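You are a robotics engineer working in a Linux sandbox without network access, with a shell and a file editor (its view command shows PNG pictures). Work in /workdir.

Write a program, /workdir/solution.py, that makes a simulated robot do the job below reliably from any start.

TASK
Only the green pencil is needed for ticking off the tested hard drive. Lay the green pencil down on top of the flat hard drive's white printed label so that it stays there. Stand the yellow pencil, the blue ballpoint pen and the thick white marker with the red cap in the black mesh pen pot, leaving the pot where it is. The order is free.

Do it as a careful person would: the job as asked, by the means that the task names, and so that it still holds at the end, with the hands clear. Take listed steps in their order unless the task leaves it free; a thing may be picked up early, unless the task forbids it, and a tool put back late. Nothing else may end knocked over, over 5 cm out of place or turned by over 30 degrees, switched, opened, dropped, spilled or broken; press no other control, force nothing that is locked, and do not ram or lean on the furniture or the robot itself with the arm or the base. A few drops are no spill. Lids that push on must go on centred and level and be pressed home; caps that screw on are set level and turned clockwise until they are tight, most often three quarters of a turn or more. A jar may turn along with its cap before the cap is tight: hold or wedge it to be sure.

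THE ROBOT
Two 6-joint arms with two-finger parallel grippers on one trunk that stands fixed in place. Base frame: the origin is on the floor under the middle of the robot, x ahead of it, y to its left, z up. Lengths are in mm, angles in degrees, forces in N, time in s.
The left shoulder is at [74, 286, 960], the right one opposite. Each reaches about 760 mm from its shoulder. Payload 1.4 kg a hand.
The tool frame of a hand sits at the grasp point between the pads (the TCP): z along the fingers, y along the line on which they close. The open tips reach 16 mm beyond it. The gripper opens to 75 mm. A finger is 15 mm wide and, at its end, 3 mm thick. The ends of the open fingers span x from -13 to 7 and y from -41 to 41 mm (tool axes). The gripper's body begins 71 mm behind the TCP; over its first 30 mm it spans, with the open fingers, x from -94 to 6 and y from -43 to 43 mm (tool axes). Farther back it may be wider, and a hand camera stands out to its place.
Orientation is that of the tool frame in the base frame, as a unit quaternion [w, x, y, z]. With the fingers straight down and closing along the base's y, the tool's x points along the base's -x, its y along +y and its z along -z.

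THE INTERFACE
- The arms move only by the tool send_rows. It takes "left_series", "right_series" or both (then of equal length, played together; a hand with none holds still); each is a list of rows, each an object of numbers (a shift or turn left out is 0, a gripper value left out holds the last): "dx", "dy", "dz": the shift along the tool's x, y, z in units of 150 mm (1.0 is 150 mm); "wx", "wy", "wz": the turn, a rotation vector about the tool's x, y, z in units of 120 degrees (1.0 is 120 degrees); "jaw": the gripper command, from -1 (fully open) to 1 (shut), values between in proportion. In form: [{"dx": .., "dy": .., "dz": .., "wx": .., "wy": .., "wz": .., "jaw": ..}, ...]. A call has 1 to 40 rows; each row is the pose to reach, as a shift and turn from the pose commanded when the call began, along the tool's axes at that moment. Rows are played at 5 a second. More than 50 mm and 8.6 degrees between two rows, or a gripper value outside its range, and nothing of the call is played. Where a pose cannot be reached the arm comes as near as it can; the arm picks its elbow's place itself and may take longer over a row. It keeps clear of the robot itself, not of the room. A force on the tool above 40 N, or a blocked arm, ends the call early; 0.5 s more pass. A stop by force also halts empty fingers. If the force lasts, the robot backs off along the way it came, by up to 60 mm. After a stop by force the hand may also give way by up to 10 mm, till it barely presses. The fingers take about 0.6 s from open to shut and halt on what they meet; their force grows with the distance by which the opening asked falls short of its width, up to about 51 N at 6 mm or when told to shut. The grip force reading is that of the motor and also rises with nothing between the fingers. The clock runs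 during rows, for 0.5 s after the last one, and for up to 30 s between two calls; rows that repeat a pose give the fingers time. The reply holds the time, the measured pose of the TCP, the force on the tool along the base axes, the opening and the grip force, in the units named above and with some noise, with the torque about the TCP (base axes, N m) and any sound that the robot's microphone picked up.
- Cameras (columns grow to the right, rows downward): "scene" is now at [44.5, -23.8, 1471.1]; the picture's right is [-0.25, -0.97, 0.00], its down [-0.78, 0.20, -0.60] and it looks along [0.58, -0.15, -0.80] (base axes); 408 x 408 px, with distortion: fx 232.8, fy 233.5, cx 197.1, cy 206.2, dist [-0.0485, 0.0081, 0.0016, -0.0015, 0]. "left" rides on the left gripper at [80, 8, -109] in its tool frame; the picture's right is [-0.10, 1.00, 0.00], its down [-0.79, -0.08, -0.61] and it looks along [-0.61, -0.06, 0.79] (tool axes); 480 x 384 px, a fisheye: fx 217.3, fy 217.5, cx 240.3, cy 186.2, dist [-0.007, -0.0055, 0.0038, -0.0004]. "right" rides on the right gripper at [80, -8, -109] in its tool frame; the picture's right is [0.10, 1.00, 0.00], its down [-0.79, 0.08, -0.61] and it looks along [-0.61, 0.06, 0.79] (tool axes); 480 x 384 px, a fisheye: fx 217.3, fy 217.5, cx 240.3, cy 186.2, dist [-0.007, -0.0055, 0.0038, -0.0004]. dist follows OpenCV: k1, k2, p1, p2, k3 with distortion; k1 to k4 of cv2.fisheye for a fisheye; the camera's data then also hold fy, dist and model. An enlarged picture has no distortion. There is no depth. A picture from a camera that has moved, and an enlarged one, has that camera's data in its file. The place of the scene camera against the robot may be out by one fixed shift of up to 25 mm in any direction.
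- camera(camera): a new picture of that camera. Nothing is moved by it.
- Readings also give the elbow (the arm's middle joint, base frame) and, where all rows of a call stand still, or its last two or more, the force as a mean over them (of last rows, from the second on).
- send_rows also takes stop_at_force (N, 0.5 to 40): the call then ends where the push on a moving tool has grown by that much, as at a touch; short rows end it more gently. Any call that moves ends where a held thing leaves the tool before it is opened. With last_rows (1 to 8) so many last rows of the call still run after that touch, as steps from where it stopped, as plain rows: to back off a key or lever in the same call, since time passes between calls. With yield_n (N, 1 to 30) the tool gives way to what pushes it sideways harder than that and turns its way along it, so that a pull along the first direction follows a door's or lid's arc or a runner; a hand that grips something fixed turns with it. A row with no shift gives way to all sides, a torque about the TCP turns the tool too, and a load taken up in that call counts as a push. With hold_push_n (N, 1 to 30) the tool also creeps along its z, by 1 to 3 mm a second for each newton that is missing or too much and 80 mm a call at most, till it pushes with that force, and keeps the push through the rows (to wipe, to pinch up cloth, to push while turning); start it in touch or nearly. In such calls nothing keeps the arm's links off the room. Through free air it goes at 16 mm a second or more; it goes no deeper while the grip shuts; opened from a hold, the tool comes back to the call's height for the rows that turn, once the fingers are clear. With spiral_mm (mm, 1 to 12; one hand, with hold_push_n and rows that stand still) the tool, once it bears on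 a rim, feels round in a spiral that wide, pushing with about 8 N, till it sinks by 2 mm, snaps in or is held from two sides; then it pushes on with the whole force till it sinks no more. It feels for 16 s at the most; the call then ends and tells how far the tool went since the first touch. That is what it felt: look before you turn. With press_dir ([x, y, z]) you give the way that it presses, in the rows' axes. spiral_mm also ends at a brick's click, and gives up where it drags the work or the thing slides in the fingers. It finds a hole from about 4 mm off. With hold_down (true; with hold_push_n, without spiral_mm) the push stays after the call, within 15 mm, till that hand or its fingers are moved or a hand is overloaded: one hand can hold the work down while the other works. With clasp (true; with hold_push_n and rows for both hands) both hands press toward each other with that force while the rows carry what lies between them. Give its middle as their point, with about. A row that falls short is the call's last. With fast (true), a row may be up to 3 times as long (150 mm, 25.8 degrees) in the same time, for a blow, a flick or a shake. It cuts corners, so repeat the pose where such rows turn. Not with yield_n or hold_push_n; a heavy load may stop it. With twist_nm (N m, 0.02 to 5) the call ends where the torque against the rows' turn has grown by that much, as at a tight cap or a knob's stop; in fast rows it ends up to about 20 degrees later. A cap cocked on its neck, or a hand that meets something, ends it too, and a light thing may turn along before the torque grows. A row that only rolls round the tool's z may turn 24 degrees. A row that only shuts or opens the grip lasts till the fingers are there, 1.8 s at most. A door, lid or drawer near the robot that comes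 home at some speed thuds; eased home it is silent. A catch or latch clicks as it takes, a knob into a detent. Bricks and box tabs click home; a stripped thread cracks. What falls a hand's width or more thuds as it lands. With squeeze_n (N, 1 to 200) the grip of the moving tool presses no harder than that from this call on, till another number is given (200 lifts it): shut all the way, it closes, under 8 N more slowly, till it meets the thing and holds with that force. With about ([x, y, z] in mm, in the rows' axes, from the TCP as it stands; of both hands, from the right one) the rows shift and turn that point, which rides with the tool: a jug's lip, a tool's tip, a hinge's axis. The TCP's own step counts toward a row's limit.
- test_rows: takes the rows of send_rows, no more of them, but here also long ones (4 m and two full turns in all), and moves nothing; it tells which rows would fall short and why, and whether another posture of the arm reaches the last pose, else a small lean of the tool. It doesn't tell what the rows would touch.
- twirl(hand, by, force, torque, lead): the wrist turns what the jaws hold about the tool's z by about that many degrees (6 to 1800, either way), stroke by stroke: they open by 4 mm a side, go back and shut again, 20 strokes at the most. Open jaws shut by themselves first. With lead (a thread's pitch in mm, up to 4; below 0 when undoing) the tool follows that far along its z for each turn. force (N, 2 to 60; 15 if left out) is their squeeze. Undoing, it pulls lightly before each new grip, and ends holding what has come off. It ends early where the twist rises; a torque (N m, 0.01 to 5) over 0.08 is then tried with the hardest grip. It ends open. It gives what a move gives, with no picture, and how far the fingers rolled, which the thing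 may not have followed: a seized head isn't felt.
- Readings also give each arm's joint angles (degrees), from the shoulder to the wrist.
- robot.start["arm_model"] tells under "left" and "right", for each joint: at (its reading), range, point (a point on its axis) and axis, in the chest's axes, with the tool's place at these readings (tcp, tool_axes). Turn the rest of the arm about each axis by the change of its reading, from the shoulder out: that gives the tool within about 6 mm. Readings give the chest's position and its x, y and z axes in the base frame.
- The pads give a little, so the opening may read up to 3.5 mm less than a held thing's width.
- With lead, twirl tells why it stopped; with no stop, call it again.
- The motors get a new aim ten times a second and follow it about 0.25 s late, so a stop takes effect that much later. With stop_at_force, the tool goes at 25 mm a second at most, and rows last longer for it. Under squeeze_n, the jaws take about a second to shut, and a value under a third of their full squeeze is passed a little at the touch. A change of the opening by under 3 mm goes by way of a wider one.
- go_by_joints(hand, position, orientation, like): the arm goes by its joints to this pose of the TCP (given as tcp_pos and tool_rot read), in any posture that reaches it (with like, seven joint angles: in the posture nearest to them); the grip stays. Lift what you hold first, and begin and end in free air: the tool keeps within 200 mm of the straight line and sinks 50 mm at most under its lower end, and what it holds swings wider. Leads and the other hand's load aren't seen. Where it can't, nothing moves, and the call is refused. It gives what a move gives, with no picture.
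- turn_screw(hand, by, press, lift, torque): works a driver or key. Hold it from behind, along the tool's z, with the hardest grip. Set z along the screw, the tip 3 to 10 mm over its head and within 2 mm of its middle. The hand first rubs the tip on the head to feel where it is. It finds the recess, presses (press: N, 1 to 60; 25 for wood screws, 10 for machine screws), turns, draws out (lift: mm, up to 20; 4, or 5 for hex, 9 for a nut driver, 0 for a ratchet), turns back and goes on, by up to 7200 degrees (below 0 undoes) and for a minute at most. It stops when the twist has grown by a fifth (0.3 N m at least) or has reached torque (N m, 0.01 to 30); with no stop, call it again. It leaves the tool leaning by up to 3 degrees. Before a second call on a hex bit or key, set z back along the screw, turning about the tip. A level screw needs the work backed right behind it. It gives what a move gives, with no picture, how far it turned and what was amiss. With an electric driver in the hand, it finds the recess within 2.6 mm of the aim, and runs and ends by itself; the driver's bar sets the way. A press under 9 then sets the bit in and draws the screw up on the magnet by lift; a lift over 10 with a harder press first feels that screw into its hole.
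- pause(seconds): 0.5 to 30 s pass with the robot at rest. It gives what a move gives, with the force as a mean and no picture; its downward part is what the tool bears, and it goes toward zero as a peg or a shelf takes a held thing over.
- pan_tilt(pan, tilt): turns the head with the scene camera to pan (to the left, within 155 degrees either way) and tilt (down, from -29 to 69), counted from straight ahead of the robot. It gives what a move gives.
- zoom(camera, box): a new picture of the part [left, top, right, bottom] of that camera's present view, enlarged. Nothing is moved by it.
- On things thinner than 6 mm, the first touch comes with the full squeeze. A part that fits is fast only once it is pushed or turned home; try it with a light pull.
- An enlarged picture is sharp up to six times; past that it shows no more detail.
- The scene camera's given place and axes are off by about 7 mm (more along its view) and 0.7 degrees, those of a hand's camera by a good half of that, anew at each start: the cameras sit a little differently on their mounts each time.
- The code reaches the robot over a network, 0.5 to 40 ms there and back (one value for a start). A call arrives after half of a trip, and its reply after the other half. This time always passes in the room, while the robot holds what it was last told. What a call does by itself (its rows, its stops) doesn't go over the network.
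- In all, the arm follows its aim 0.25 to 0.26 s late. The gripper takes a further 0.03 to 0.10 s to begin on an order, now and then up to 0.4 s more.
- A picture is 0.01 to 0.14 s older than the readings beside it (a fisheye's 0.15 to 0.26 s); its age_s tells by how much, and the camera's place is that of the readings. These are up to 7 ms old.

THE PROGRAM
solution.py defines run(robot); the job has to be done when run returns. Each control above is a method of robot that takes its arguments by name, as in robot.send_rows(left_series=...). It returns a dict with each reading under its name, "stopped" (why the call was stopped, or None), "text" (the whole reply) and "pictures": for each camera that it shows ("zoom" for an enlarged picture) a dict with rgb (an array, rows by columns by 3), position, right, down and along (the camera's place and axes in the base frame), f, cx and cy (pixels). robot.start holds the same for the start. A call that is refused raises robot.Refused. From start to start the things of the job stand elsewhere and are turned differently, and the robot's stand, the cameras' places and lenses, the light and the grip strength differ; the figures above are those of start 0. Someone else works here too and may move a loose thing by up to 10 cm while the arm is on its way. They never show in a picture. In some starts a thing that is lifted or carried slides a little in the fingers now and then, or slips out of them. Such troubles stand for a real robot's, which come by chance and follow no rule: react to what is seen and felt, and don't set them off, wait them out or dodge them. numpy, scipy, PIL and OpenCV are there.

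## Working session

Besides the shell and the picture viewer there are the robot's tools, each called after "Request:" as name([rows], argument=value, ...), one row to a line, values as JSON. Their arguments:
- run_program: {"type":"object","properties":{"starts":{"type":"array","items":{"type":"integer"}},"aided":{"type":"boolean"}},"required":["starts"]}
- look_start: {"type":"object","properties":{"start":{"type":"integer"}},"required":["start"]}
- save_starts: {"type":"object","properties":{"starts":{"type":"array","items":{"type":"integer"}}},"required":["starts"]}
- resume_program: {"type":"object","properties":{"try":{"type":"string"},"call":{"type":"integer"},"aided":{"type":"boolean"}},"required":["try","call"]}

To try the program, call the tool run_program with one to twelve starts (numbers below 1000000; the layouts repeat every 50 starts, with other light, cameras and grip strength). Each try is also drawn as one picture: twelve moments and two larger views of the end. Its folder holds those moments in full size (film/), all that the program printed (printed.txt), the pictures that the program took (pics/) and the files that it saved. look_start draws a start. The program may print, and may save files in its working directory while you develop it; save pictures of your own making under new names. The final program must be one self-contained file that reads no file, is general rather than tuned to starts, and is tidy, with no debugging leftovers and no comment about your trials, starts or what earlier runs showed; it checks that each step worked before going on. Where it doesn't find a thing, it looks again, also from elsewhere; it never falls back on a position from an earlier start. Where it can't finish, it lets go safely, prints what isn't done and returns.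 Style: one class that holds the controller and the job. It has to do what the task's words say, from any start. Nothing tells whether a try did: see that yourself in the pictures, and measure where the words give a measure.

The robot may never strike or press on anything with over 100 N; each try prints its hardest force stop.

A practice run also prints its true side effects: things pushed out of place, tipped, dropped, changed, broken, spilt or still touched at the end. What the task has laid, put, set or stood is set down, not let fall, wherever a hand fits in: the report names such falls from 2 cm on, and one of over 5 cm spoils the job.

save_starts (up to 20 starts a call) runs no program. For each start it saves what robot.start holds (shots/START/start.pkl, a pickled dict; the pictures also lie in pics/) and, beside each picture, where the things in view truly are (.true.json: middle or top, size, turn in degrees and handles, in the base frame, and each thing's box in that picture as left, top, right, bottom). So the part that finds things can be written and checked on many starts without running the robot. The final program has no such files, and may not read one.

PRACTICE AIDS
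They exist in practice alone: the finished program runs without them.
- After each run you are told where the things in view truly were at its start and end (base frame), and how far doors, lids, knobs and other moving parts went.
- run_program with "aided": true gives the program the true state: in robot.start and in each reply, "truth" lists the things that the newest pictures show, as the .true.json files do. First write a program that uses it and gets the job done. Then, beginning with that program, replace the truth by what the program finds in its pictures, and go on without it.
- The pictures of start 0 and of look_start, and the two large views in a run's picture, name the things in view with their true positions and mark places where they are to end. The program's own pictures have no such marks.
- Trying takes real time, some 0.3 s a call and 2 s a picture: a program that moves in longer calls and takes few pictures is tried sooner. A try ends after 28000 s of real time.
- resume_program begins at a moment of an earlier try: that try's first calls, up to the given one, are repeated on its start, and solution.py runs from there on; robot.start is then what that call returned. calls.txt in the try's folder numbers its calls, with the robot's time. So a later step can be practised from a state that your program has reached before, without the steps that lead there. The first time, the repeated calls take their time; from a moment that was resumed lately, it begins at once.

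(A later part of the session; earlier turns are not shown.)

```bash
cd /workdir && wc -l src/*.py dev/*.py && cat dev/mk.sh && cat src/00_head.py src/10_geometry.py src/20_pictures.py
```

```text
    61 src/00_head.py
    87 src/10_geometry.py
   192 src/20_pictures.py
   300 src/30_things.py
    56 src/40_grips.py
   585 src/50_job.py
    70 dev/base.py
    16 dev/camerr.py
    22 dev/exp1.py
    29 dev/exp2.py
    26 dev/exp3.py
    18 dev/geo.py
    15 dev/grip.py
    86 dev/hooks.py
    18 dev/kin.py
    10 dev/layouts.py
    22 dev/lib.py
    17 dev/mk_potset.py
     7 dev/mont.py
    18 dev/ortho_t.py
    74 dev/reg_t.py
     8 dev/show_pot.py
     4 dev/show_tv.py
    11 dev/t_black.py
    14 dev/t_clutter.py
    11 dev/t_dbg.py
     8 dev/t_ik.py
    28 dev/t_pens.py
    36 dev/t_plan.py
    25 dev/t_rings.py
    15 dev/t_strips.py
    11 dev/t_tips.py
    17 dev/t_tips2.py
    11 dev/trace.py
  1928 total
#!/bin/sh
cd /workdir
if [ "$1" = final ]; then cat src/*.py > solution.py; else cat src/*.py dev/hooks.py > solution.py; fi
python3 -m py_compile solution.py && wc -l solution.py
"""Stands three pens in the mesh pot and lays the green pencil on the hard drive's label."""

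from functools import cache
from itertools import product

import cv2
import numpy as np
from scipy import ndimage
from scipy.optimize import least_squares
from scipy.spatial import cKDTree
from scipy.spatial.transform import Rotation

UP = np.array([0.0, 0.0, 1.0])

# The arms. Joints: base turn, shoulder, elbow, wrist pitch, wrist yaw, roll.
ARM_BASE = {"left": np.array([60.0, 300.0, 960.0]), "right": np.array([60.0, -300.0, 960.0])}
SHOULDER, UPPER_ARM, FOREARM, WRIST_LINK = 20.0, 264.0, 252.2, 74.0
FOREARM_BEND = np.radians(13.76)
WRIST_TO_TCP = np.array([44.0, 0.0, 166.3])
JOINT_RANGE = np.array([[-140, 140], [-88, 118], [30, 175], [-88, 88], [-88, 88], [-118, 118]], float)
ARM_BALLS = np.array([45, 35, 42, 35, 35, 35, 45.0])
OTHER = {"left": "right", "right": "left"}

# The map: a top view of the bench at 1 mm a pixel.
BENCH_Z = 760.0
MAP_CORNER, MAP_SIZE = np.array([280.0, -600.0]), (650, 1220)
FIELD_OF_VIEW = 60.0
GRAZING = 2.6

# The hand, in tool axes. A finger's outline is given as (z, least x, greatest x, thickness).
TIP_CORNER = np.array([5.5, 1.8, 16.0])
FINGER = np.array([[16, -10, 6, 3], [0, -16, 7, 7], [-20, -30, 7, 13], [-40, -52, 7, 20], [-62, -92, 7, 28]], float)
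CAMERA_AT = np.array([80.0, 0.0, -109.0])
FULL_OPENING, SQUEEZE = 75.0, 25.0
LAYING_ROLLS = (0, -5, 5, -10, 10, -15, 15)

# The pens: length, radius, where they are gripped to be stood up, and their coloured parts as
# (from, to, radius, colour, weight), the main part first. Places count from the rear end.
PENCIL_PAINT = (23, 158)
PENCIL_ENDS = [(0, 10.5, 3.8, "light", 0.15), (0, 10.5, 3.8, "red", 0.1), (158, 167, 2.5, "light", 0.05)]
PENS = {
    "marker": dict(name="white marker", length=135, radius=9.0, grips=(17, 118), parts=[
        (88, 135, 9.5, "red", 0.45), (8, 86, 9.0, "white", 0.4), (0, 8, 9.0, "red", 0.15)]),
    "blue": dict(name="blue ballpoint pen", length=142, radius=5.0, grips=(21, 112), parts=[
        (9, 92, 5.0, "blue", 0.75), (94, 130, 4.8, "outline", 0.2), (1, 8, 2.2, "light", 0.05)]),
    "yellow": dict(name="yellow pencil", length=172, radius=3.8, grips=(17, 146), parts=[
        (*PENCIL_PAINT, 3.8, "yellow", 0.7), *PENCIL_ENDS]),
    "green": dict(name="green pencil", length=172, radius=3.8, parts=[
        (*PENCIL_PAINT, 3.8, "green", 0.7), *PENCIL_ENDS]),
    "red": dict(name="red ballpoint pen", length=142, radius=5.0, parts=[(9, 92, 5.0, "red", 1.0)]),
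    "black": dict(name="black ballpoint pen", length=142, radius=5.0, parts=[
        (10, 124, 5.0, "outline", 0.85), (1, 8, 2.2, "light", 0.15)]),
}

# The pot and the drive.
POT_FLOOR, POT_RIM, POT_INSIDE, POT_OUTSIDE = BENCH_Z + 4, BENCH_Z + 98, 37.0, 41.0
POT_RINGS = ((39.5, BENCH_Z + 95), (40.5, BENCH_Z + 6))
DRIVE_TOP, DRIVE_SIZE, LABEL_SIZE = BENCH_Z + 9.5, np.array([112.0, 72.0]), np.array([79.5, 62.5])

# The job: these go into the pot, the one that is gripped highest last.
FOR_THE_POT = ("blue", "marker", "yellow")

# ---------------------------------------------------------------- geometry


def unit(v):
    v = np.asarray(v, float)
    return v / np.maximum(np.linalg.norm(v, axis=-1, keepdims=True), 1e-9)


def level(azimuth):
    """Horizontal unit vector(s) at an azimuth in degrees."""
    a = np.radians(azimuth)
    return np.stack([np.cos(a), np.sin(a), np.zeros_like(a)], -1)


def bearing(v):
    return np.degrees(np.arctan2(v[..., 1], v[..., 0]))


def turn(rotvec):
    """Rotation matrix (or matrices) of a rotation vector in degrees."""
    return Rotation.from_rotvec(np.asarray(rotvec, float), degrees=True).as_matrix()


def rotvec(matrix):
    return Rotation.from_matrix(matrix).as_rotvec(degrees=True)


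def apply(matrix, v):
    return np.einsum("...ij,...j->...i", matrix, v)


def tool_axes(azimuth, tilt):
    """Tool whose fingers lean from straight down toward an azimuth, with the camera on the other side."""
    t = np.radians(tilt)[..., None]
    z = np.sin(t) * level(azimuth) - np.cos(t) * UP
    x = -np.cos(t) * level(azimuth) - np.sin(t) * UP
    return np.stack([x, np.cross(z, x), z], -1)


def combinations(*values):
    """All combinations of the given values, as one flat array for each."""
    return [g.ravel() for g in np.meshgrid(*[np.asarray(v, float) for v in values], indexing="ij")]


def forward(hand, q):
    """TCP, tool axes and (elbow, wrist pitch joint, wrist centre, wrist yaw axis) for joint angles q."""
    a = np.radians(q)[..., None]
    out = level(q[..., 0])

    def pitched(angle):
        return np.cos(angle) * out - np.sin(angle) * UP

    fore = a[..., 1, :] + a[..., 2, :] - np.pi / 2
    pitch = fore + a[..., 3, :]
    elbow = ARM_BASE[hand] + SHOULDER * out + UPPER_ARM * pitched(a[..., 1, :] - np.pi / 2)
    knuckle = elbow + FOREARM * pitched(fore - FOREARM_BEND)
    wrist = knuckle + WRIST_LINK * pitched(pitch)
    z = np.cos(a[..., 4, :]) * pitched(pitch) + np.sin(a[..., 4, :]) * np.cross(UP, out)
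    yaw_axis = pitched(pitch + np.pi / 2)
    x = np.cos(a[..., 5, :]) * yaw_axis + np.sin(a[..., 5, :]) * np.cross(z, yaw_axis)
    axes = np.stack([x, np.cross(z, x), z], -1)
    return wrist + apply(axes, WRIST_TO_TCP), axes, (elbow, knuckle, wrist, yaw_axis)


def inverse(hand, tcp, axes):
    """Joint angles for a pose, and the degrees left to the nearest joint limit (below 0: out of reach)."""
    x, z = axes[..., 0], axes[..., 2]
    wrist = tcp - apply(axes, WRIST_TO_TCP) - ARM_BASE[hand]
    out = level(bearing(wrist))
    pitch = np.arctan2(-z[..., 2], (z * out).sum(-1))
    pitch = pitch + 2 * np.pi * (pitch < -np.pi / 2)
    ahead = (wrist * out).sum(-1) - SHOULDER - WRIST_LINK * np.cos(pitch)
    above = wrist[..., 2] + WRIST_LINK * np.sin(pitch)
    span = np.hypot(ahead, above)

    def corner(a, b, opposite):
        return np.arccos(np.clip((a * a + b * b - opposite * opposite) / (2 * a * b), -1, 1))

    shoulder = np.arctan2(ahead, above) - corner(UPPER_ARM, span, FOREARM)
    elbow = np.pi - corner(UPPER_ARM, FOREARM, span) + FOREARM_BEND
    yaw_axis = -np.sin(pitch)[..., None] * out - np.cos(pitch)[..., None] * UP
    yaw = np.arcsin(np.clip((z * np.cross(UP, out)).sum(-1), -1, 1))
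    roll = np.arctan2((x * np.cross(z, yaw_axis)).sum(-1), (x * yaw_axis).sum(-1))
    q = np.degrees(np.stack([np.radians(bearing(wrist)), shoulder, elbow,
                             pitch - shoulder - elbow + np.pi / 2, yaw, roll], -1))
    return q, np.minimum(q - JOINT_RANGE[:, 0], JOINT_RANGE[:, 1] - q).min(-1)


# ---------------------------------------------------------------- pictures
# A view is a picture's dict with "axes" (columns: right, down, along) and "position" in the map's frame.


def as_view(picture):
    axes = np.array([picture["right"], picture["down"], picture["along"]], float).T
    return dict(picture, axes=Rotation.from_matrix(axes).as_matrix(), position=np.array(picture["position"], float),
                cx=picture["cx"] - 0.5, cy=picture["cy"] - 0.5)


def project(view, points):
    """Pixels (column, row) of points."""
    local = (points - view["position"]) @ view["axes"]
    x, y, z = local[..., 0], local[..., 1], local[..., 2]
    k = view.get("dist")
    if view.get("model") == "fisheye":
        r = np.hypot(x, y) + 1e-9
        angle = np.arctan2(r, z)
        a2 = angle * angle
        scale = angle * (1 + a2 * (k[0] + a2 * (k[1] + a2 * (k[2] + a2 * k[3])))) / r
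        u, v = x * scale, y * scale
    else:
        u, v = x / np.maximum(z, 1e-3), y / np.maximum(z, 1e-3)
        if k is not None:
            r2 = u * u + v * v
            scale = 1 + r2 * (k[0] + r2 * (k[1] + r2 * k[4]))
            u, v = (u * scale + 2 * k[2] * u * v + k[3] * (r2 + 2 * u * u),
                    v * scale + k[2] * (r2 + 2 * v * v) + 2 * k[3] * u * v)
    return np.stack([view["cx"] + view["f"] * u, view["cy"] + view.get("fy", view["f"]) * v], -1)


def in_picture(view, points, border=2):
    size = np.array(view["rgb"].shape[1::-1])
    pixels = project(view, points)
    ahead = unit(points - view["position"]) @ view["axes"][:, 2] > np.cos(np.radians(FIELD_OF_VIEW))
    return ahead & (pixels >= border).all(-1) & (pixels <= size - 1 - border).all(-1)


def sample(image, pixels):
    """Bilinear values of an image at an array of pixels of any shape; 0 outside."""
    flat = pixels.reshape(-1, 2).astype(np.float32)
    grid = np.concatenate([flat, np.zeros((-len(flat) % 1024, 2), np.float32)]).reshape(-1, 1024, 2)
    values = cv2.remap(image, grid, None, cv2.INTER_LINEAR)
    return values.reshape((-1,) + image.shape[2:])[:len(flat)].reshape(pixels.shape[:-1] + image.shape[2:])


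def on_plane(origin, rays, height):
    return origin + rays * ((height - origin[2]) / rays[..., 2:])


def blur(image, sigma):
    return cv2.GaussianBlur(image, (0, 0), sigma)


def map_points(height, step=1):
    """The map's grid at a height: rows run along x and columns along y."""
    x, y = np.meshgrid(np.arange(0, MAP_SIZE[0], step), np.arange(0, MAP_SIZE[1], step), indexing="ij")
    return np.stack([x + MAP_CORNER[0], y + MAP_CORNER[1], np.full(x.shape, float(height))], -1)


def zoom_box(view, points):
    """The square part of a view that shows the points."""
    pixels, size = project(view, points), np.array(view["rgb"].shape[1::-1])
    half = np.clip(np.ptp(pixels, axis=0).max() / 2 + 8, 34, 115)
    middle = np.clip((pixels.min(0) + pixels.max(0)) / 2, half, size - 1 - half)
    return np.concatenate([middle - half, middle + half])


def tile_boxes(view):
    """Parts of the scene camera's view that cover the map at about its grain when enlarged."""
    corners = project(view, map_points(BENCH_Z)[[10, -20]][:, [40, -40]]).reshape(-1, 2)
    size = view["rgb"].shape[0] * view["f"] / 1050
    low, high = corners.min(0).clip(0), corners.max(0).clip(0, view["rgb"].shape[0] - 1)
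    counts = np.ceil((high - low - size) / (0.94 * size)).astype(int) + 1
    return [[u, v, u + size, v + size] for u, v in product(*map(np.linspace, low, high - size, counts))]


def top_view(tiles):
    """Blends views from one place into one that looks straight down from there, at 1 mm a pixel on the bench."""
    points = map_points(BENCH_Z)
    total, weights = 0.0, 1e-6
    for tile in tiles:
        weight = cv2.distanceTransform(in_picture(tile, points).astype(np.uint8), cv2.DIST_L2, 3).clip(0, 200) ** 2
        total = total + weight[..., None] * sample(tile["rgb"].astype(np.float32), project(tile, points))
        weights = weights + weight[..., None]
    eye = tiles[0]["position"]
    return dict(rgb=(total / weights).astype(np.float32), position=eye, f=eye[2] - BENCH_Z,
                axes=np.array([[0.0, 1, 0], [1, 0, 0], [0, 0, -1]]),
                cx=eye[1] - MAP_CORNER[1], cy=eye[0] - MAP_CORNER[0])


def log_grey(view):
    return np.log(view["rgb"].astype(np.float32).mean(-1) + 8)


def grain(image, valid):
    """The fine pattern of a top view, at even contrast."""
    mask = valid.astype(np.float32)

    def smooth(values, sigma):
        return blur(values * mask, sigma) / (blur(mask, sigma) + 1e-4)

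    band = smooth(image, 1.5) - smooth(image, 6)
    return band / np.sqrt(smooth(band * band, 6) + 1e-4) * mask


def match_grain(view, hidden, bench, reach, half):
    """Pairs of (ray in the view's own axes, point on the bench) from patches that the view shares with the map."""
    points = map_points(BENCH_Z)
    pixels = project(view, points)
    distance = np.linalg.norm(points - view["position"], axis=-1)
    valid = in_picture(view, points) & (sample(hidden, pixels) == 0)
    valid &= distance < GRAZING * (view["position"][2] - BENCH_Z)
    pattern = grain(sample(log_grey(view), pixels), valid)
    whole = cv2.blur(valid.astype(np.float32), (2 * half, 2 * half)) > 0.85
    bench = np.pad(bench, reach)
    seen, found = [], []
    for i in range(half, MAP_SIZE[0] - half, half):
        for j in range(half, MAP_SIZE[1] - half, half):
            if not whole[i, j]:
                continue
            fit = cv2.matchTemplate(bench[i - half:i + half + 2 * reach + 1, j - half:j + half + 2 * reach + 1],
                                    pattern[i - half:i + half + 1, j - half:j + half + 1], cv2.TM_CCORR_NORMED)
            a, b = np.unravel_index(np.argmax(fit), fit.shape)
            if 0 < a < 2 * reach and 0 < b < 2 * reach and fit[a, b] > 0.35:
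                shift = [a - reach + peak_offset(fit[a - 1:a + 2, b]), b - reach + peak_offset(fit[a, b - 1:b + 2]), 0]
                seen.append(points[i, j])
                found.append(points[i, j] + shift)
    seen, found = np.reshape(seen, (-1, 3)), np.reshape(found, (-1, 3))
    if reach > 5 and len(seen) >= 6:
        _, agree = cv2.estimateAffine2D(seen[:, :2].astype(np.float32), found[:, :2].astype(np.float32),
                                        ransacReprojThreshold=6 if reach > 20 else 4)
        seen, found = seen[agree.ravel() > 0], found[agree.ravel() > 0]
    return (seen - view["position"]) @ view["axes"], found


def peak_offset(three):
    return 0.5 * (three[0] - three[2]) / (three[0] - 2 * three[1] + three[2] - 1e-9)


def moved(view, pivot, change):
    """The view after a turn (first three numbers) about a pivot and a shift (last three)."""
    spin = turn(change[:3])
    return dict(view, axes=spin @ view["axes"], position=pivot + spin @ (view["position"] - pivot) + change[3:])


def register(view, hidden, bench, pivot, doubt):
    """Turn about the pivot and shift that fit a hand's view to the map; None if none does."""
    change = np.zeros(6)
    for reach, half in ((doubt, 22), (10, 16), (4, 16)):
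        rays, points = match_grain(moved(view, pivot, change), hidden, bench, reach, half)
        if len(rays) < 6:
            return None

        def misfit(x):
            trial = moved(view, pivot, x)
            gap = on_plane(trial["position"], rays @ trial["axes"].T, BENCH_Z) - points
            return np.concatenate([gap[:, :2].ravel(), x[:3] / doubt * 10, x[3:] / doubt * 2])

        result = least_squares(misfit, change, loss="cauchy", f_scale=3 if reach > 10 else 0.8)
        change = result.x
    good = np.linalg.norm(result.fun[:-6].reshape(-1, 2), axis=1) < 1.2
    return change if good.sum() >= 20 and good.mean() > 0.25 else None


def finger_tip(view, guess):
    """Pixel of the dark fingertip near a guess, against a light background; None if it does not stand out."""
    left, top = np.maximum(np.round(guess).astype(int) - 55, 0)
    window = blur(view["rgb"].astype(np.float32).mean(-1), 0.7)[top:top + 120, left:left + 110]
    back, finger = np.median(window[:10]), np.percentile(window, 2)
    _, labels = cv2.connectedComponents((window < (back + finger) / 2).astype(np.uint8))
    rows, columns = np.nonzero(labels == np.bincount(labels[-1], minlength=2)[1:].argmax() + 1)
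    if back < 1.4 * finger + 6 or len(rows) < 150 or rows.min() < 10:
        return None
    end = rows < rows.min() + 5
    if np.ptp(columns[end]) > 20:
        return None
    return np.array([left + columns[end].mean(), top + rows[end].mean() - 2.8])


def own_hand_mask(view, tcp, axes, opening):
    """The pixels of a hand's view that its own fingers and body cover."""
    mask = np.zeros(view["rgb"].shape[:2], np.uint8)
    parts = [[[x, side * (opening / 2 + y), z + 2] for z, low, high, thick in FINGER[i:i + 2]
              for x in (low - 2, high + 2) for y in (-3, thick + 3)] for side in (-1, 1) for i in range(4)]
    parts.append([[x, y, z] for x in (-94, 10) for y in np.linspace(-75, 75, 7) for z in (-60, -100)])
    for part in parts:
        outline = project(view, tcp + np.array(part) @ axes.T).clip(-3000, 3000)
        cv2.fillConvexPoly(mask, cv2.convexHull(outline.astype(np.int32)), 1)
    return mask
```

```bash
cd /workdir && cat src/30_things.py src/40_grips.py
```

```text
# ---------------------------------------------------------------- finding things
# A pen's pose is (centre, direction); the direction points to its tip or cap.


def edge_field(grey):
    """The run of the edges in an image, as (cos, sin) of twice their angle, fading where they are weak."""
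    across, down = (cv2.Sobel(blur(grey, 0.7), cv2.CV_32F, *order) / 8 for order in ((1, 0), (0, 1)))
    return np.dstack([down ** 2 - across ** 2, -2 * across * down]) / (across ** 2 + down ** 2 + 4e-4)[..., None]


def doubled(v):
    v = unit(v)
    return np.stack([v[..., 0] ** 2 - v[..., 1] ** 2, 2 * v[..., 0] * v[..., 1]], -1)


def colours(view):
    """How much each pixel shows of each colour that the things have, from 0 to 1."""
    if "colours" not in view:
        rgb = blur(view["rgb"].astype(np.float32), 0.6)
        lit = rgb[rgb.max(-1) > 6]
        cast = np.median(lit / lit.mean(-1, keepdims=True), axis=0) ** 0.6
        dark = min(np.percentile(lit.mean(-1), 35), 70)
        r, g, b = np.moveaxis(rgb / cast, -1, 0)
        low, high = np.minimum(np.minimum(r, g), b), np.maximum(np.maximum(r, g), b)

        def share(excess, start, full, of=np.maximum(high, blur(high, 3))):
            return np.clip((excess / (of + 15) - start) / (full - start), 0, 1)

        maps = dict(red=share(r - np.maximum(g, b) - (g - b).clip(0), 0.08, 0.38),
                    yellow=share(np.minimum(r, g) - b - (g - r).clip(0), 0.18, 0.45),
                    green=share(g - np.maximum(r, b), 0.06, 0.28, high), blue=share(b - np.maximum(r, g), 0.09, 0.28),
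                    white=np.clip((low - 1.8 * dark) / (dark + 20), 0, 1) * (1 - share(high - low, 0.2, 0.32)),
                    light=np.clip((high - 1.4 * dark) / (1.5 * dark + 15), 0, 1), vivid=share(high - low, 0.2, 0.4),
                    outline=edge_field(log_grey(view)))
        view["colours"] = {name: image.astype(np.float32) for name, image in maps.items()}
    return view["colours"]


def part_scores(view, kind, centres, directions, spacing=2.0):
    """For each pose of a pen and each of its parts, how well the part stands out there (1 at best)."""
    pen, maps = PENS[kind], colours(view)
    sideways = unit(np.cross(directions, centres - view["position"]))[..., None, :]
    scores = []
    for start, end, radius, colour, _ in pen["parts"]:
        count = max(2, round((end - start) / spacing))
        beyond = np.arange(spacing / 2, 6, spacing)
        along = start + (np.arange(count) + 0.5) * (end - start) / count
        stations = np.concatenate([along, start - beyond, end + beyond]) - pen["length"] / 2
        axis = centres[..., None, :] + stations[:, None] * directions[..., None, :]
        middle = project(view, axis)
        side = project(view, axis + sideways) - middle

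        def strips(name, offsets):
            return np.stack([sample(maps[name], middle + offset * side) for offset in offsets])

        if colour == "outline":
            run = doubled(middle[..., count - 1:count, :] - middle[..., :1, :])
            scores.append((strips(colour, (-radius, radius)) * run).sum(-1).mean(0)[..., :count].mean(-1))
            continue
        inner = strips(colour, np.array([-0.65, 0, 0.65]) * radius)
        if colour not in ("white", "light"):
            glare = strips("white", np.array([-0.65, 0, 0.65]) * radius)
            inner = np.maximum(inner, glare * np.maximum(inner.max(0), 0.25 * (colour == "green")))
        inner, outer = inner.mean(0), strips(colour, (-radius - 3, radius + 3)).mean(0)
        spill = inner[..., count:].sum(-1) * spacing / (end - start) * (0.6 if colour != "light" else 0)
        scores.append((inner - outer)[..., :count].mean(-1) - spill)
    return np.stack(scores, -1)


def pen_score(views, kind, centres, directions, spacing=2.0):
    weights = [part[4] for part in PENS[kind]["parts"]]
    return sum(part_scores(view, kind, centres, directions, spacing) @ weights for view in views) / len(views)


def climb(score, start, steps, rounds=6):
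    """Pattern search for the greatest score(rows of parameters), with shrinking steps."""
    best, steps = np.array(start, float), np.array(steps, float)
    pattern = np.stack(combinations(*[(0, -1, 1)] * len(best)), -1)
    for _ in range(rounds):
        for _ in range(6):
            values = score(best + pattern * steps)
            best = best + pattern[values.argmax()] * steps
            if values.argmax() == 0:
                break
        steps = steps * 0.6
    return best, values.max()


def settle_lying_pen(view, kind, centre, heading):
    """The best fit of a lying pen near a guess: a dict of centre, direction, score and the parts' scores."""
    def place(x):
        return centre + x[..., :1] * level(heading) + x[..., 1:2] * level(heading + 90), level(heading + x[..., 2])

    x, score = climb(lambda x: pen_score([view], kind, *place(x)), np.zeros(3), [2, 1, 1.2])
    return dict(centre=place(x)[0], direction=place(x)[1], score=score, parts=part_scores(view, kind, *place(x)))


def find_lying_pen(view, kind, floor=BENCH_Z):
    """The pen as it lies on a level surface, or None."""
    pen = PENS[kind]
    start, end, _, colour, _ = pen["parts"][0]
    image = colours(view)[colour]
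    seeds = map_points(floor + pen["radius"], 2).reshape(-1, 3)
    seeds = seeds[sample(image, project(view, seeds)) > 0.3]
    if len(seeds) == 0:
        return None
    flanks = [sum(sample(image, project(view, seeds + side * (pen["radius"] + 4) * level(angle))) for side in (-1, 1))
              for angle in (0, 45, 90, 135)]
    ridge = sample(image, project(view, seeds)) - np.min(flanks, 0) / 2
    seeds = seeds[np.argsort(-ridge)[:3000:2]]
    angles = np.arange(0, 360, 4.0)
    centres = seeds[:, None] + level(angles) * (pen["length"] - start - end) / 2
    scores = pen_score([view], kind, centres, np.broadcast_to(level(angles), centres.shape), spacing=11.0)
    fits = []
    for _ in range(5):
        i, j = np.unravel_index(scores.argmax(), scores.shape)
        scores[(np.linalg.norm(centres - centres[i, j], axis=-1) < 25) & (level(angles) @ level(angles[j]) > 0)] = -1
        fits.append(settle_lying_pen(view, kind, centres[i, j], angles[j]))
    fits = [fit for fit in fits if fit["score"] > 0.45 and fit["parts"][1:].max() > 0.15]
    return max(fits, key=lambda fit: fit["score"], default=None)


def pencil_scale(view, pencil):
    """How long the pencil's painted part looks, as a share of its true length."""
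    ends = []
    for station, inward in zip(PENCIL_PAINT, (1, -1)):
        along = station - PENS["green"]["length"] / 2 + inward * np.arange(-5, 12, 0.1)
        across = np.cross(UP, pencil["direction"]) * np.linspace(-1.5, 1.5, 5)[:, None, None]
        strip = pencil["centre"] + 3.3 * UP + along[:, None] * pencil["direction"] + across
        profile = sample(view["rgb"], project(view, strip)).mean(0)
        gap = np.linalg.norm(profile - profile[-50:].mean(0), axis=-1)
        rise = (gap[:-20] - gap[20:]) / (gap[20:] + 40)
        near = slice(max(rise[:90].argmax() - 5, 0), rise[:90].argmax() + 25)
        slope = (-np.gradient(gap))[near].clip(0) ** 2
        ends.append(slope @ along[near] / (slope.sum() + 1e-9))
    return (ends[1] - ends[0]) / (PENCIL_PAINT[1] - PENCIL_PAINT[0])


def map_scale(view):
    """How large the top view shows things, by the pencils."""
    pencils = [find_lying_pen(view, kind) for kind in ("yellow", "green")]
    scales = np.clip([pencil_scale(view, pencil) for pencil in pencils if pencil is not None], 0.95, 1.05)
    return (scales.sum() + 0.3) / (len(scales) + 0.3)


def find_pot(views):
    """The pot's middle on the bench and how well its two rings show there (1 at best)."""
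    total = 0.0
    offsets = np.stack(np.meshgrid(np.arange(-44, 45.0), np.arange(-44, 45.0)), -1)
    for radius, height in POT_RINGS:
        points = map_points(height)
        band = np.exp(-0.5 * ((np.linalg.norm(offsets, axis=-1) - radius) / 1.2) ** 2)
        kernel = -doubled(offsets) * (band / band.sum())[..., None]
        for view in views:
            field = edge_field(sample(log_grey(view), project(view, points))) * in_picture(view, points)[..., None]
            total = total + sum(cv2.filter2D(field[..., k], -1, kernel[..., k]) for k in (0, 1)) / (2 * len(views))
    points = map_points(BENCH_Z)
    i, j = np.unravel_index(total[1:-1, 1:-1].argmax(), np.subtract(total.shape, 2))
    shift = [peak_offset(total[i:i + 3, j + 1]), peak_offset(total[i + 1, j:j + 3]), 0]
    return points[i + 1, j + 1] + np.clip(shift, -1, 1), total[i + 1, j + 1]


def label_score(view, centres, headings):
    """How well the drive's white label fits at each pose: light just inside each of its sides, dark just outside."""
    steps = np.linspace(-0.85, 0.85, 14)
    sides = np.array([[np.roll([sign, step], axis) for step in steps] for axis in (0, 1) for sign in (-1, 1)])
    normals = np.trunc(sides)

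    def brightness(depths):
        places = np.concatenate([sides * LABEL_SIZE / 2 - depth * normals for depth in depths], 1)
        points = (centres[..., None, None, :] + places[..., :1] * level(headings)[..., None, None, :]
                  + places[..., 1:] * level(headings + 90)[..., None, None, :])
        return sample(view["rgb"], project(view, points)).min(-1).mean(-1)

    contrast = (brightness((0.8, 2.4)) - brightness((-0.8, -2.4))) / (brightness((2.4,)).mean(-1, keepdims=True) + 30)
    return (contrast.mean(-1) + contrast.min(-1)) / 2


def settle_label(view, centre, heading):
    """The best fit of the label near a guess: a dict of centre, heading of its long side and score."""
    x, score = climb(lambda x: label_score(view, x[..., :3] * [1, 1, 0] + DRIVE_TOP * UP, x[..., 2]),
                     [centre[0], centre[1], heading], [2, 2, 3])
    return dict(centre=np.array([x[0], x[1], DRIVE_TOP]), heading=x[2], score=score)


def find_label(view):
    """The label on the hard drive, or None."""
    points = map_points(DRIVE_TOP, 2)
    white = sample(colours(view)["white"], project(view, points))
    patches = blur(white, 10) - blur(white, 30)
    fits = []
    for i, j in np.argwhere((patches == ndimage.maximum_filter(patches, 15)) & (patches > 0.15)):
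        x, y, headings = combinations(np.arange(-15, 16, 3), np.arange(-15, 16, 3), np.arange(0, 180, 6))
        centres = points[i, j] + np.stack([x, y, 0 * x], -1)
        best = label_score(view, centres, headings).argmax()
        fits.append(settle_label(view, centres[best], headings[best]))
    return max([fit for fit in fits if fit["score"] > 0.2], key=lambda fit: fit["score"], default=None)


def on_label(label, point):
    """A point's place along and across the label, from its middle."""
    return level(label["heading"] + np.array([0, 90])) @ (point - label["centre"])


def drive_points(label, height):
    along, across = combinations(*[np.linspace(-size / 2, size / 2, 16) for size in DRIVE_SIZE])
    offsets = np.stack([along, across], 1) @ level(label["heading"] + np.array([0, 90]))
    return label["centre"] * [1, 1, 0] + offsets + height * UP


def pen_axis(kind, pen, spacing=4.0):
    half = PENS[kind]["length"] / 2
    return pen["centre"] + np.linspace(-half, half, round(2 * half / spacing))[:, None] * pen["direction"]


def find_standing_pen(views, kind, pot, taken):
    """The best fit of a pen that stands in the pot, apart from the pens in taken: centre, direction and score."""
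    pen = PENS[kind]
    room = POT_INSIDE - pen["radius"] + 1
    others = cKDTree(np.concatenate([pen_axis(*item) for item in taken.items()] + [np.zeros((1, 3))]))

    def place(x, sign):
        foot = pot + np.insert(x[..., :2], 2, POT_FLOOR - BENCH_Z, -1)
        up = unit(pot + np.insert(x[..., 2:], 2, POT_RIM - BENCH_Z, -1) - foot)
        return foot + up * pen["length"] / 2, sign * up

    def score(x, sign, spacing):
        centres, directions = place(x, sign)
        foot, top = np.linalg.norm(x[..., :2], axis=-1), np.linalg.norm(x[..., 2:], axis=-1)
        line = centres[..., None, :] + np.linspace(-60, 60, 5)[:, None] * directions[..., None, :]
        overlap = (pen["radius"] + 5 - others.query(line)[0]).clip(0).mean(-1)
        outside = (foot - room - 2).clip(0) + (top - room).clip(0)
        return pen_score(views, kind, centres, directions, spacing) - 0.05 * (overlap + outside) + 0.001 * top

    disc = np.stack(combinations(np.arange(-32, 33, 8), np.arange(-32, 33, 8)), -1)
    disc = disc[np.linalg.norm(disc, axis=1) <= room + 1]
    radius, angle = combinations(np.array([0.3, 0.6, 0.8, 0.98]) * room, np.arange(0, 360, 9))
    tops = radius[:, None] * level(angle)[:, :2]
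    starts = np.hstack([np.repeat(disc, len(tops), 0), np.tile(tops, (len(disc), 1))])
    fits = []
    for sign in (-1, 1):
        start = starts[score(starts, sign, 10.0).argmax()]
        x, value = climb(lambda x: score(x, sign, 4.0), start, [4, 4, 2, 2], rounds=4)
        fits.append(dict(centre=place(x, sign)[0], direction=place(x, sign)[1], score=value))
    return max(fits, key=lambda fit: fit["score"])


def find_held_pen(views, kind, pen, grip, axes):
    """The best fit of a pen near where it is taken to be, if it may have shifted or swung about the grip."""
    def place(x):
        spin = turn(x[..., 3:4] * axes[:, 1] + x[..., 4:5] * np.cross(pen["direction"], axes[:, 1]))
        shift = x[..., :1] * pen["direction"] + x[..., 1:2] * axes[:, 1] + x[..., 2:3] * np.cross(
            pen["direction"], axes[:, 1])
        return grip + shift + apply(spin, pen["centre"] - grip), apply(spin, pen["direction"])

    def score(x, spacing):
        return pen_score(views, kind, *place(x), spacing) - ((x / [120, 80, 80, 250, 40]) ** 2).sum(-1)

    shifts = np.arange(-12, 13, 4)
    starts = np.stack(combinations(np.arange(-16, 17, 8), shifts, shifts, np.arange(-48, 49, 3), [0]), -1)
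    x, value = climb(lambda x: score(x, 3.0), starts[score(starts, 12.0).argmax()], [3, 2, 2, 1.5, 1.5], rounds=5)
    return dict(centre=place(x)[0], direction=place(x)[1], score=value, change=x)


def find_front_edge(view):
    """The bench's front edge, as x at y = 0 and its slope: the farthest long straight line before the things."""
    rise = np.abs(np.gradient(blur(sample(log_grey(view), project(view, map_points(BENCH_Z))), 1.0), axis=0))
    x, slope = np.meshgrid(np.arange(300, 500.0), np.linspace(-0.06, 0.06, 41), indexing="ij")
    y = np.arange(-420, 421, 10.0)
    rows = x[..., None] + slope[..., None] * y - MAP_CORNER[0]
    strength = np.percentile(sample(rise, np.stack([y - MAP_CORNER[1] + 0 * rows, rows], -1)), 25, axis=-1)
    i = np.nonzero(strength.max(1) > 0.6 * strength.max())[0].max()
    return x[i, 0], slope[0, strength[i].argmax()]


def find_clutter(view, known, edge):
    """Points on the outside of whatever may stand where the top view shows neither bare bench nor a known thing."""
    def disc(size):
        return cv2.getStructuringElement(cv2.MORPH_ELLIPSE, (size, size))

    grey = blur(log_grey(view), 1.2)
    sharp = np.hypot(*np.gradient(grey))
    points = map_points(BENCH_Z)
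    bench = points[..., 0] > edge[0] + edge[1] * points[..., 1] + 6
    shown = cv2.erode((view["rgb"].max(-1) > 0).astype(np.uint8), disc(9)) > 0
    busy = (sharp > 5.5 * np.median(sharp[bench & shown])) | (colours(view)["vivid"] > 0.5) | ~shown
    spared = np.zeros(grey.shape, np.uint8)
    for outline in known:
        cv2.fillConvexPoly(spared, cv2.convexHull(project(view, outline).astype(np.int32)), 1)
    mask = (busy & bench & (cv2.dilate(spared, disc(19)) == 0)).astype(np.uint8)
    _, labels, stats, _ = cv2.connectedComponentsWithStats(mask)
    mask &= (stats[:, cv2.CC_STAT_AREA] > 220)[labels]
    mask = ndimage.binary_fill_holes(cv2.morphologyEx(mask, cv2.MORPH_CLOSE, disc(15)))
    mask = cv2.morphologyEx(mask.astype(np.uint8), cv2.MORPH_OPEN, disc(11))
    grid = np.stack([map_points(BENCH_Z + height, 8) for height in range(0, 140, 8)], 2)
    pixels = project(view, grid).clip(0, np.subtract(mask.shape[::-1], 1))
    solid = np.logical_and.accumulate(sample(mask, pixels) > 0, axis=2)
    return grid[solid & ~ndimage.binary_erosion(solid, border_value=1)]


# ---------------------------------------------------------------- the hand and its grips
# A grip is a dict of hand, kind, cost, and the pen's centre and direction in tool axes.


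def hand_balls(opening, grip=None):
    """The hand, with the pen in it, as rows of (x, y, z, radius) in tool axes."""
    balls = [[x, y, -86, 18] for x in (-78, -44, -10) for y in (-28, 0, 28)]
    balls += [[-44, 0, -118, 32], [-44, 0, -145, 32], [15, 0, -125, 14], [48, 0, -120, 14], [*CAMERA_AT, 22]]
    for z in (13, 6, -2, -12, -24, -38, -54):
        low, high, thick = (np.interp(-z, -FINGER[:, 0], FINGER[:, k]) for k in (1, 2, 3))
        balls += [[x, side * (opening + thick) / 2, z, thick / 2]
                  for x in np.linspace(low + thick / 2, high - thick / 2, 3) for side in (-1, 1)]
    if grip is not None:
        balls += [[*point, PENS[grip["kind"]]["radius"]] for point in pen_axis(grip["kind"], grip, 9)]
    return np.array(balls)


def grips(kind, stations):
    """Grips of a lying pen with the fingertips on the ground; stations are (place, end that faces the camera)."""
    pen = PENS[kind]
    for hand, (station, end), pitch in product(OTHER, stations, (-45, -38, -30, -20, -10, 0, 10, 20, 29, 37)):
        sin, cos = np.sin(np.radians(pitch)), np.cos(np.radians(pitch))
        x = -2 - 5 * np.clip(pitch / 15, -1, 1)
        corner = FINGER[0, 1] if pitch > 0 else FINGER[0, 2]
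        point = np.array([x, 0, FINGER[0, 0] - (pen["radius"] - (x - corner) * sin) / cos])
        direction = end * np.array([cos, 0, sin])
        yield dict(hand=hand, kind=kind, point=point, end=end, cost=(pitch / 25) ** 2, direction=direction,
                   centre=point + (pen["length"] / 2 - station) * direction)


def holding_poses(grip, centres, directions, fingers):
    """Tool poses that bring the gripped pen to the given poses, with the fingers pointing the given way."""
    def frame(first, second):
        second = unit(second - (second * first).sum(-1, keepdims=True) * first)
        return np.stack([first, second, np.cross(first, second)], -1)

    axes = frame(directions, fingers) @ frame(grip["direction"], UP).T
    return centres - apply(axes, grip["centre"]), axes


def shortfall(room, wanted, least):
    """A cost that is 0 with the wanted room, 1 with the least, and endless below that."""
    return np.where(room < least, np.inf, ((wanted - room).clip(0) / (wanted - least)) ** 2)


def distance_to(obstacles, points):
    """Distance from points to the nearest obstacle, given as (tree of points, radius), up to about 100 mm."""
    return np.min([tree.query(points, distance_upper_bound=radius + 100)[0] - radius for tree, radius in obstacles],
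                  axis=0).clip(max=100)


def between(start, goal, share):
    """The pose a share of the straight way from one pose to another."""
    return start[0] + share * (goal[0] - start[0]), turn(share * rotvec(goal[1] @ start[1].T)) @ start[1]
```

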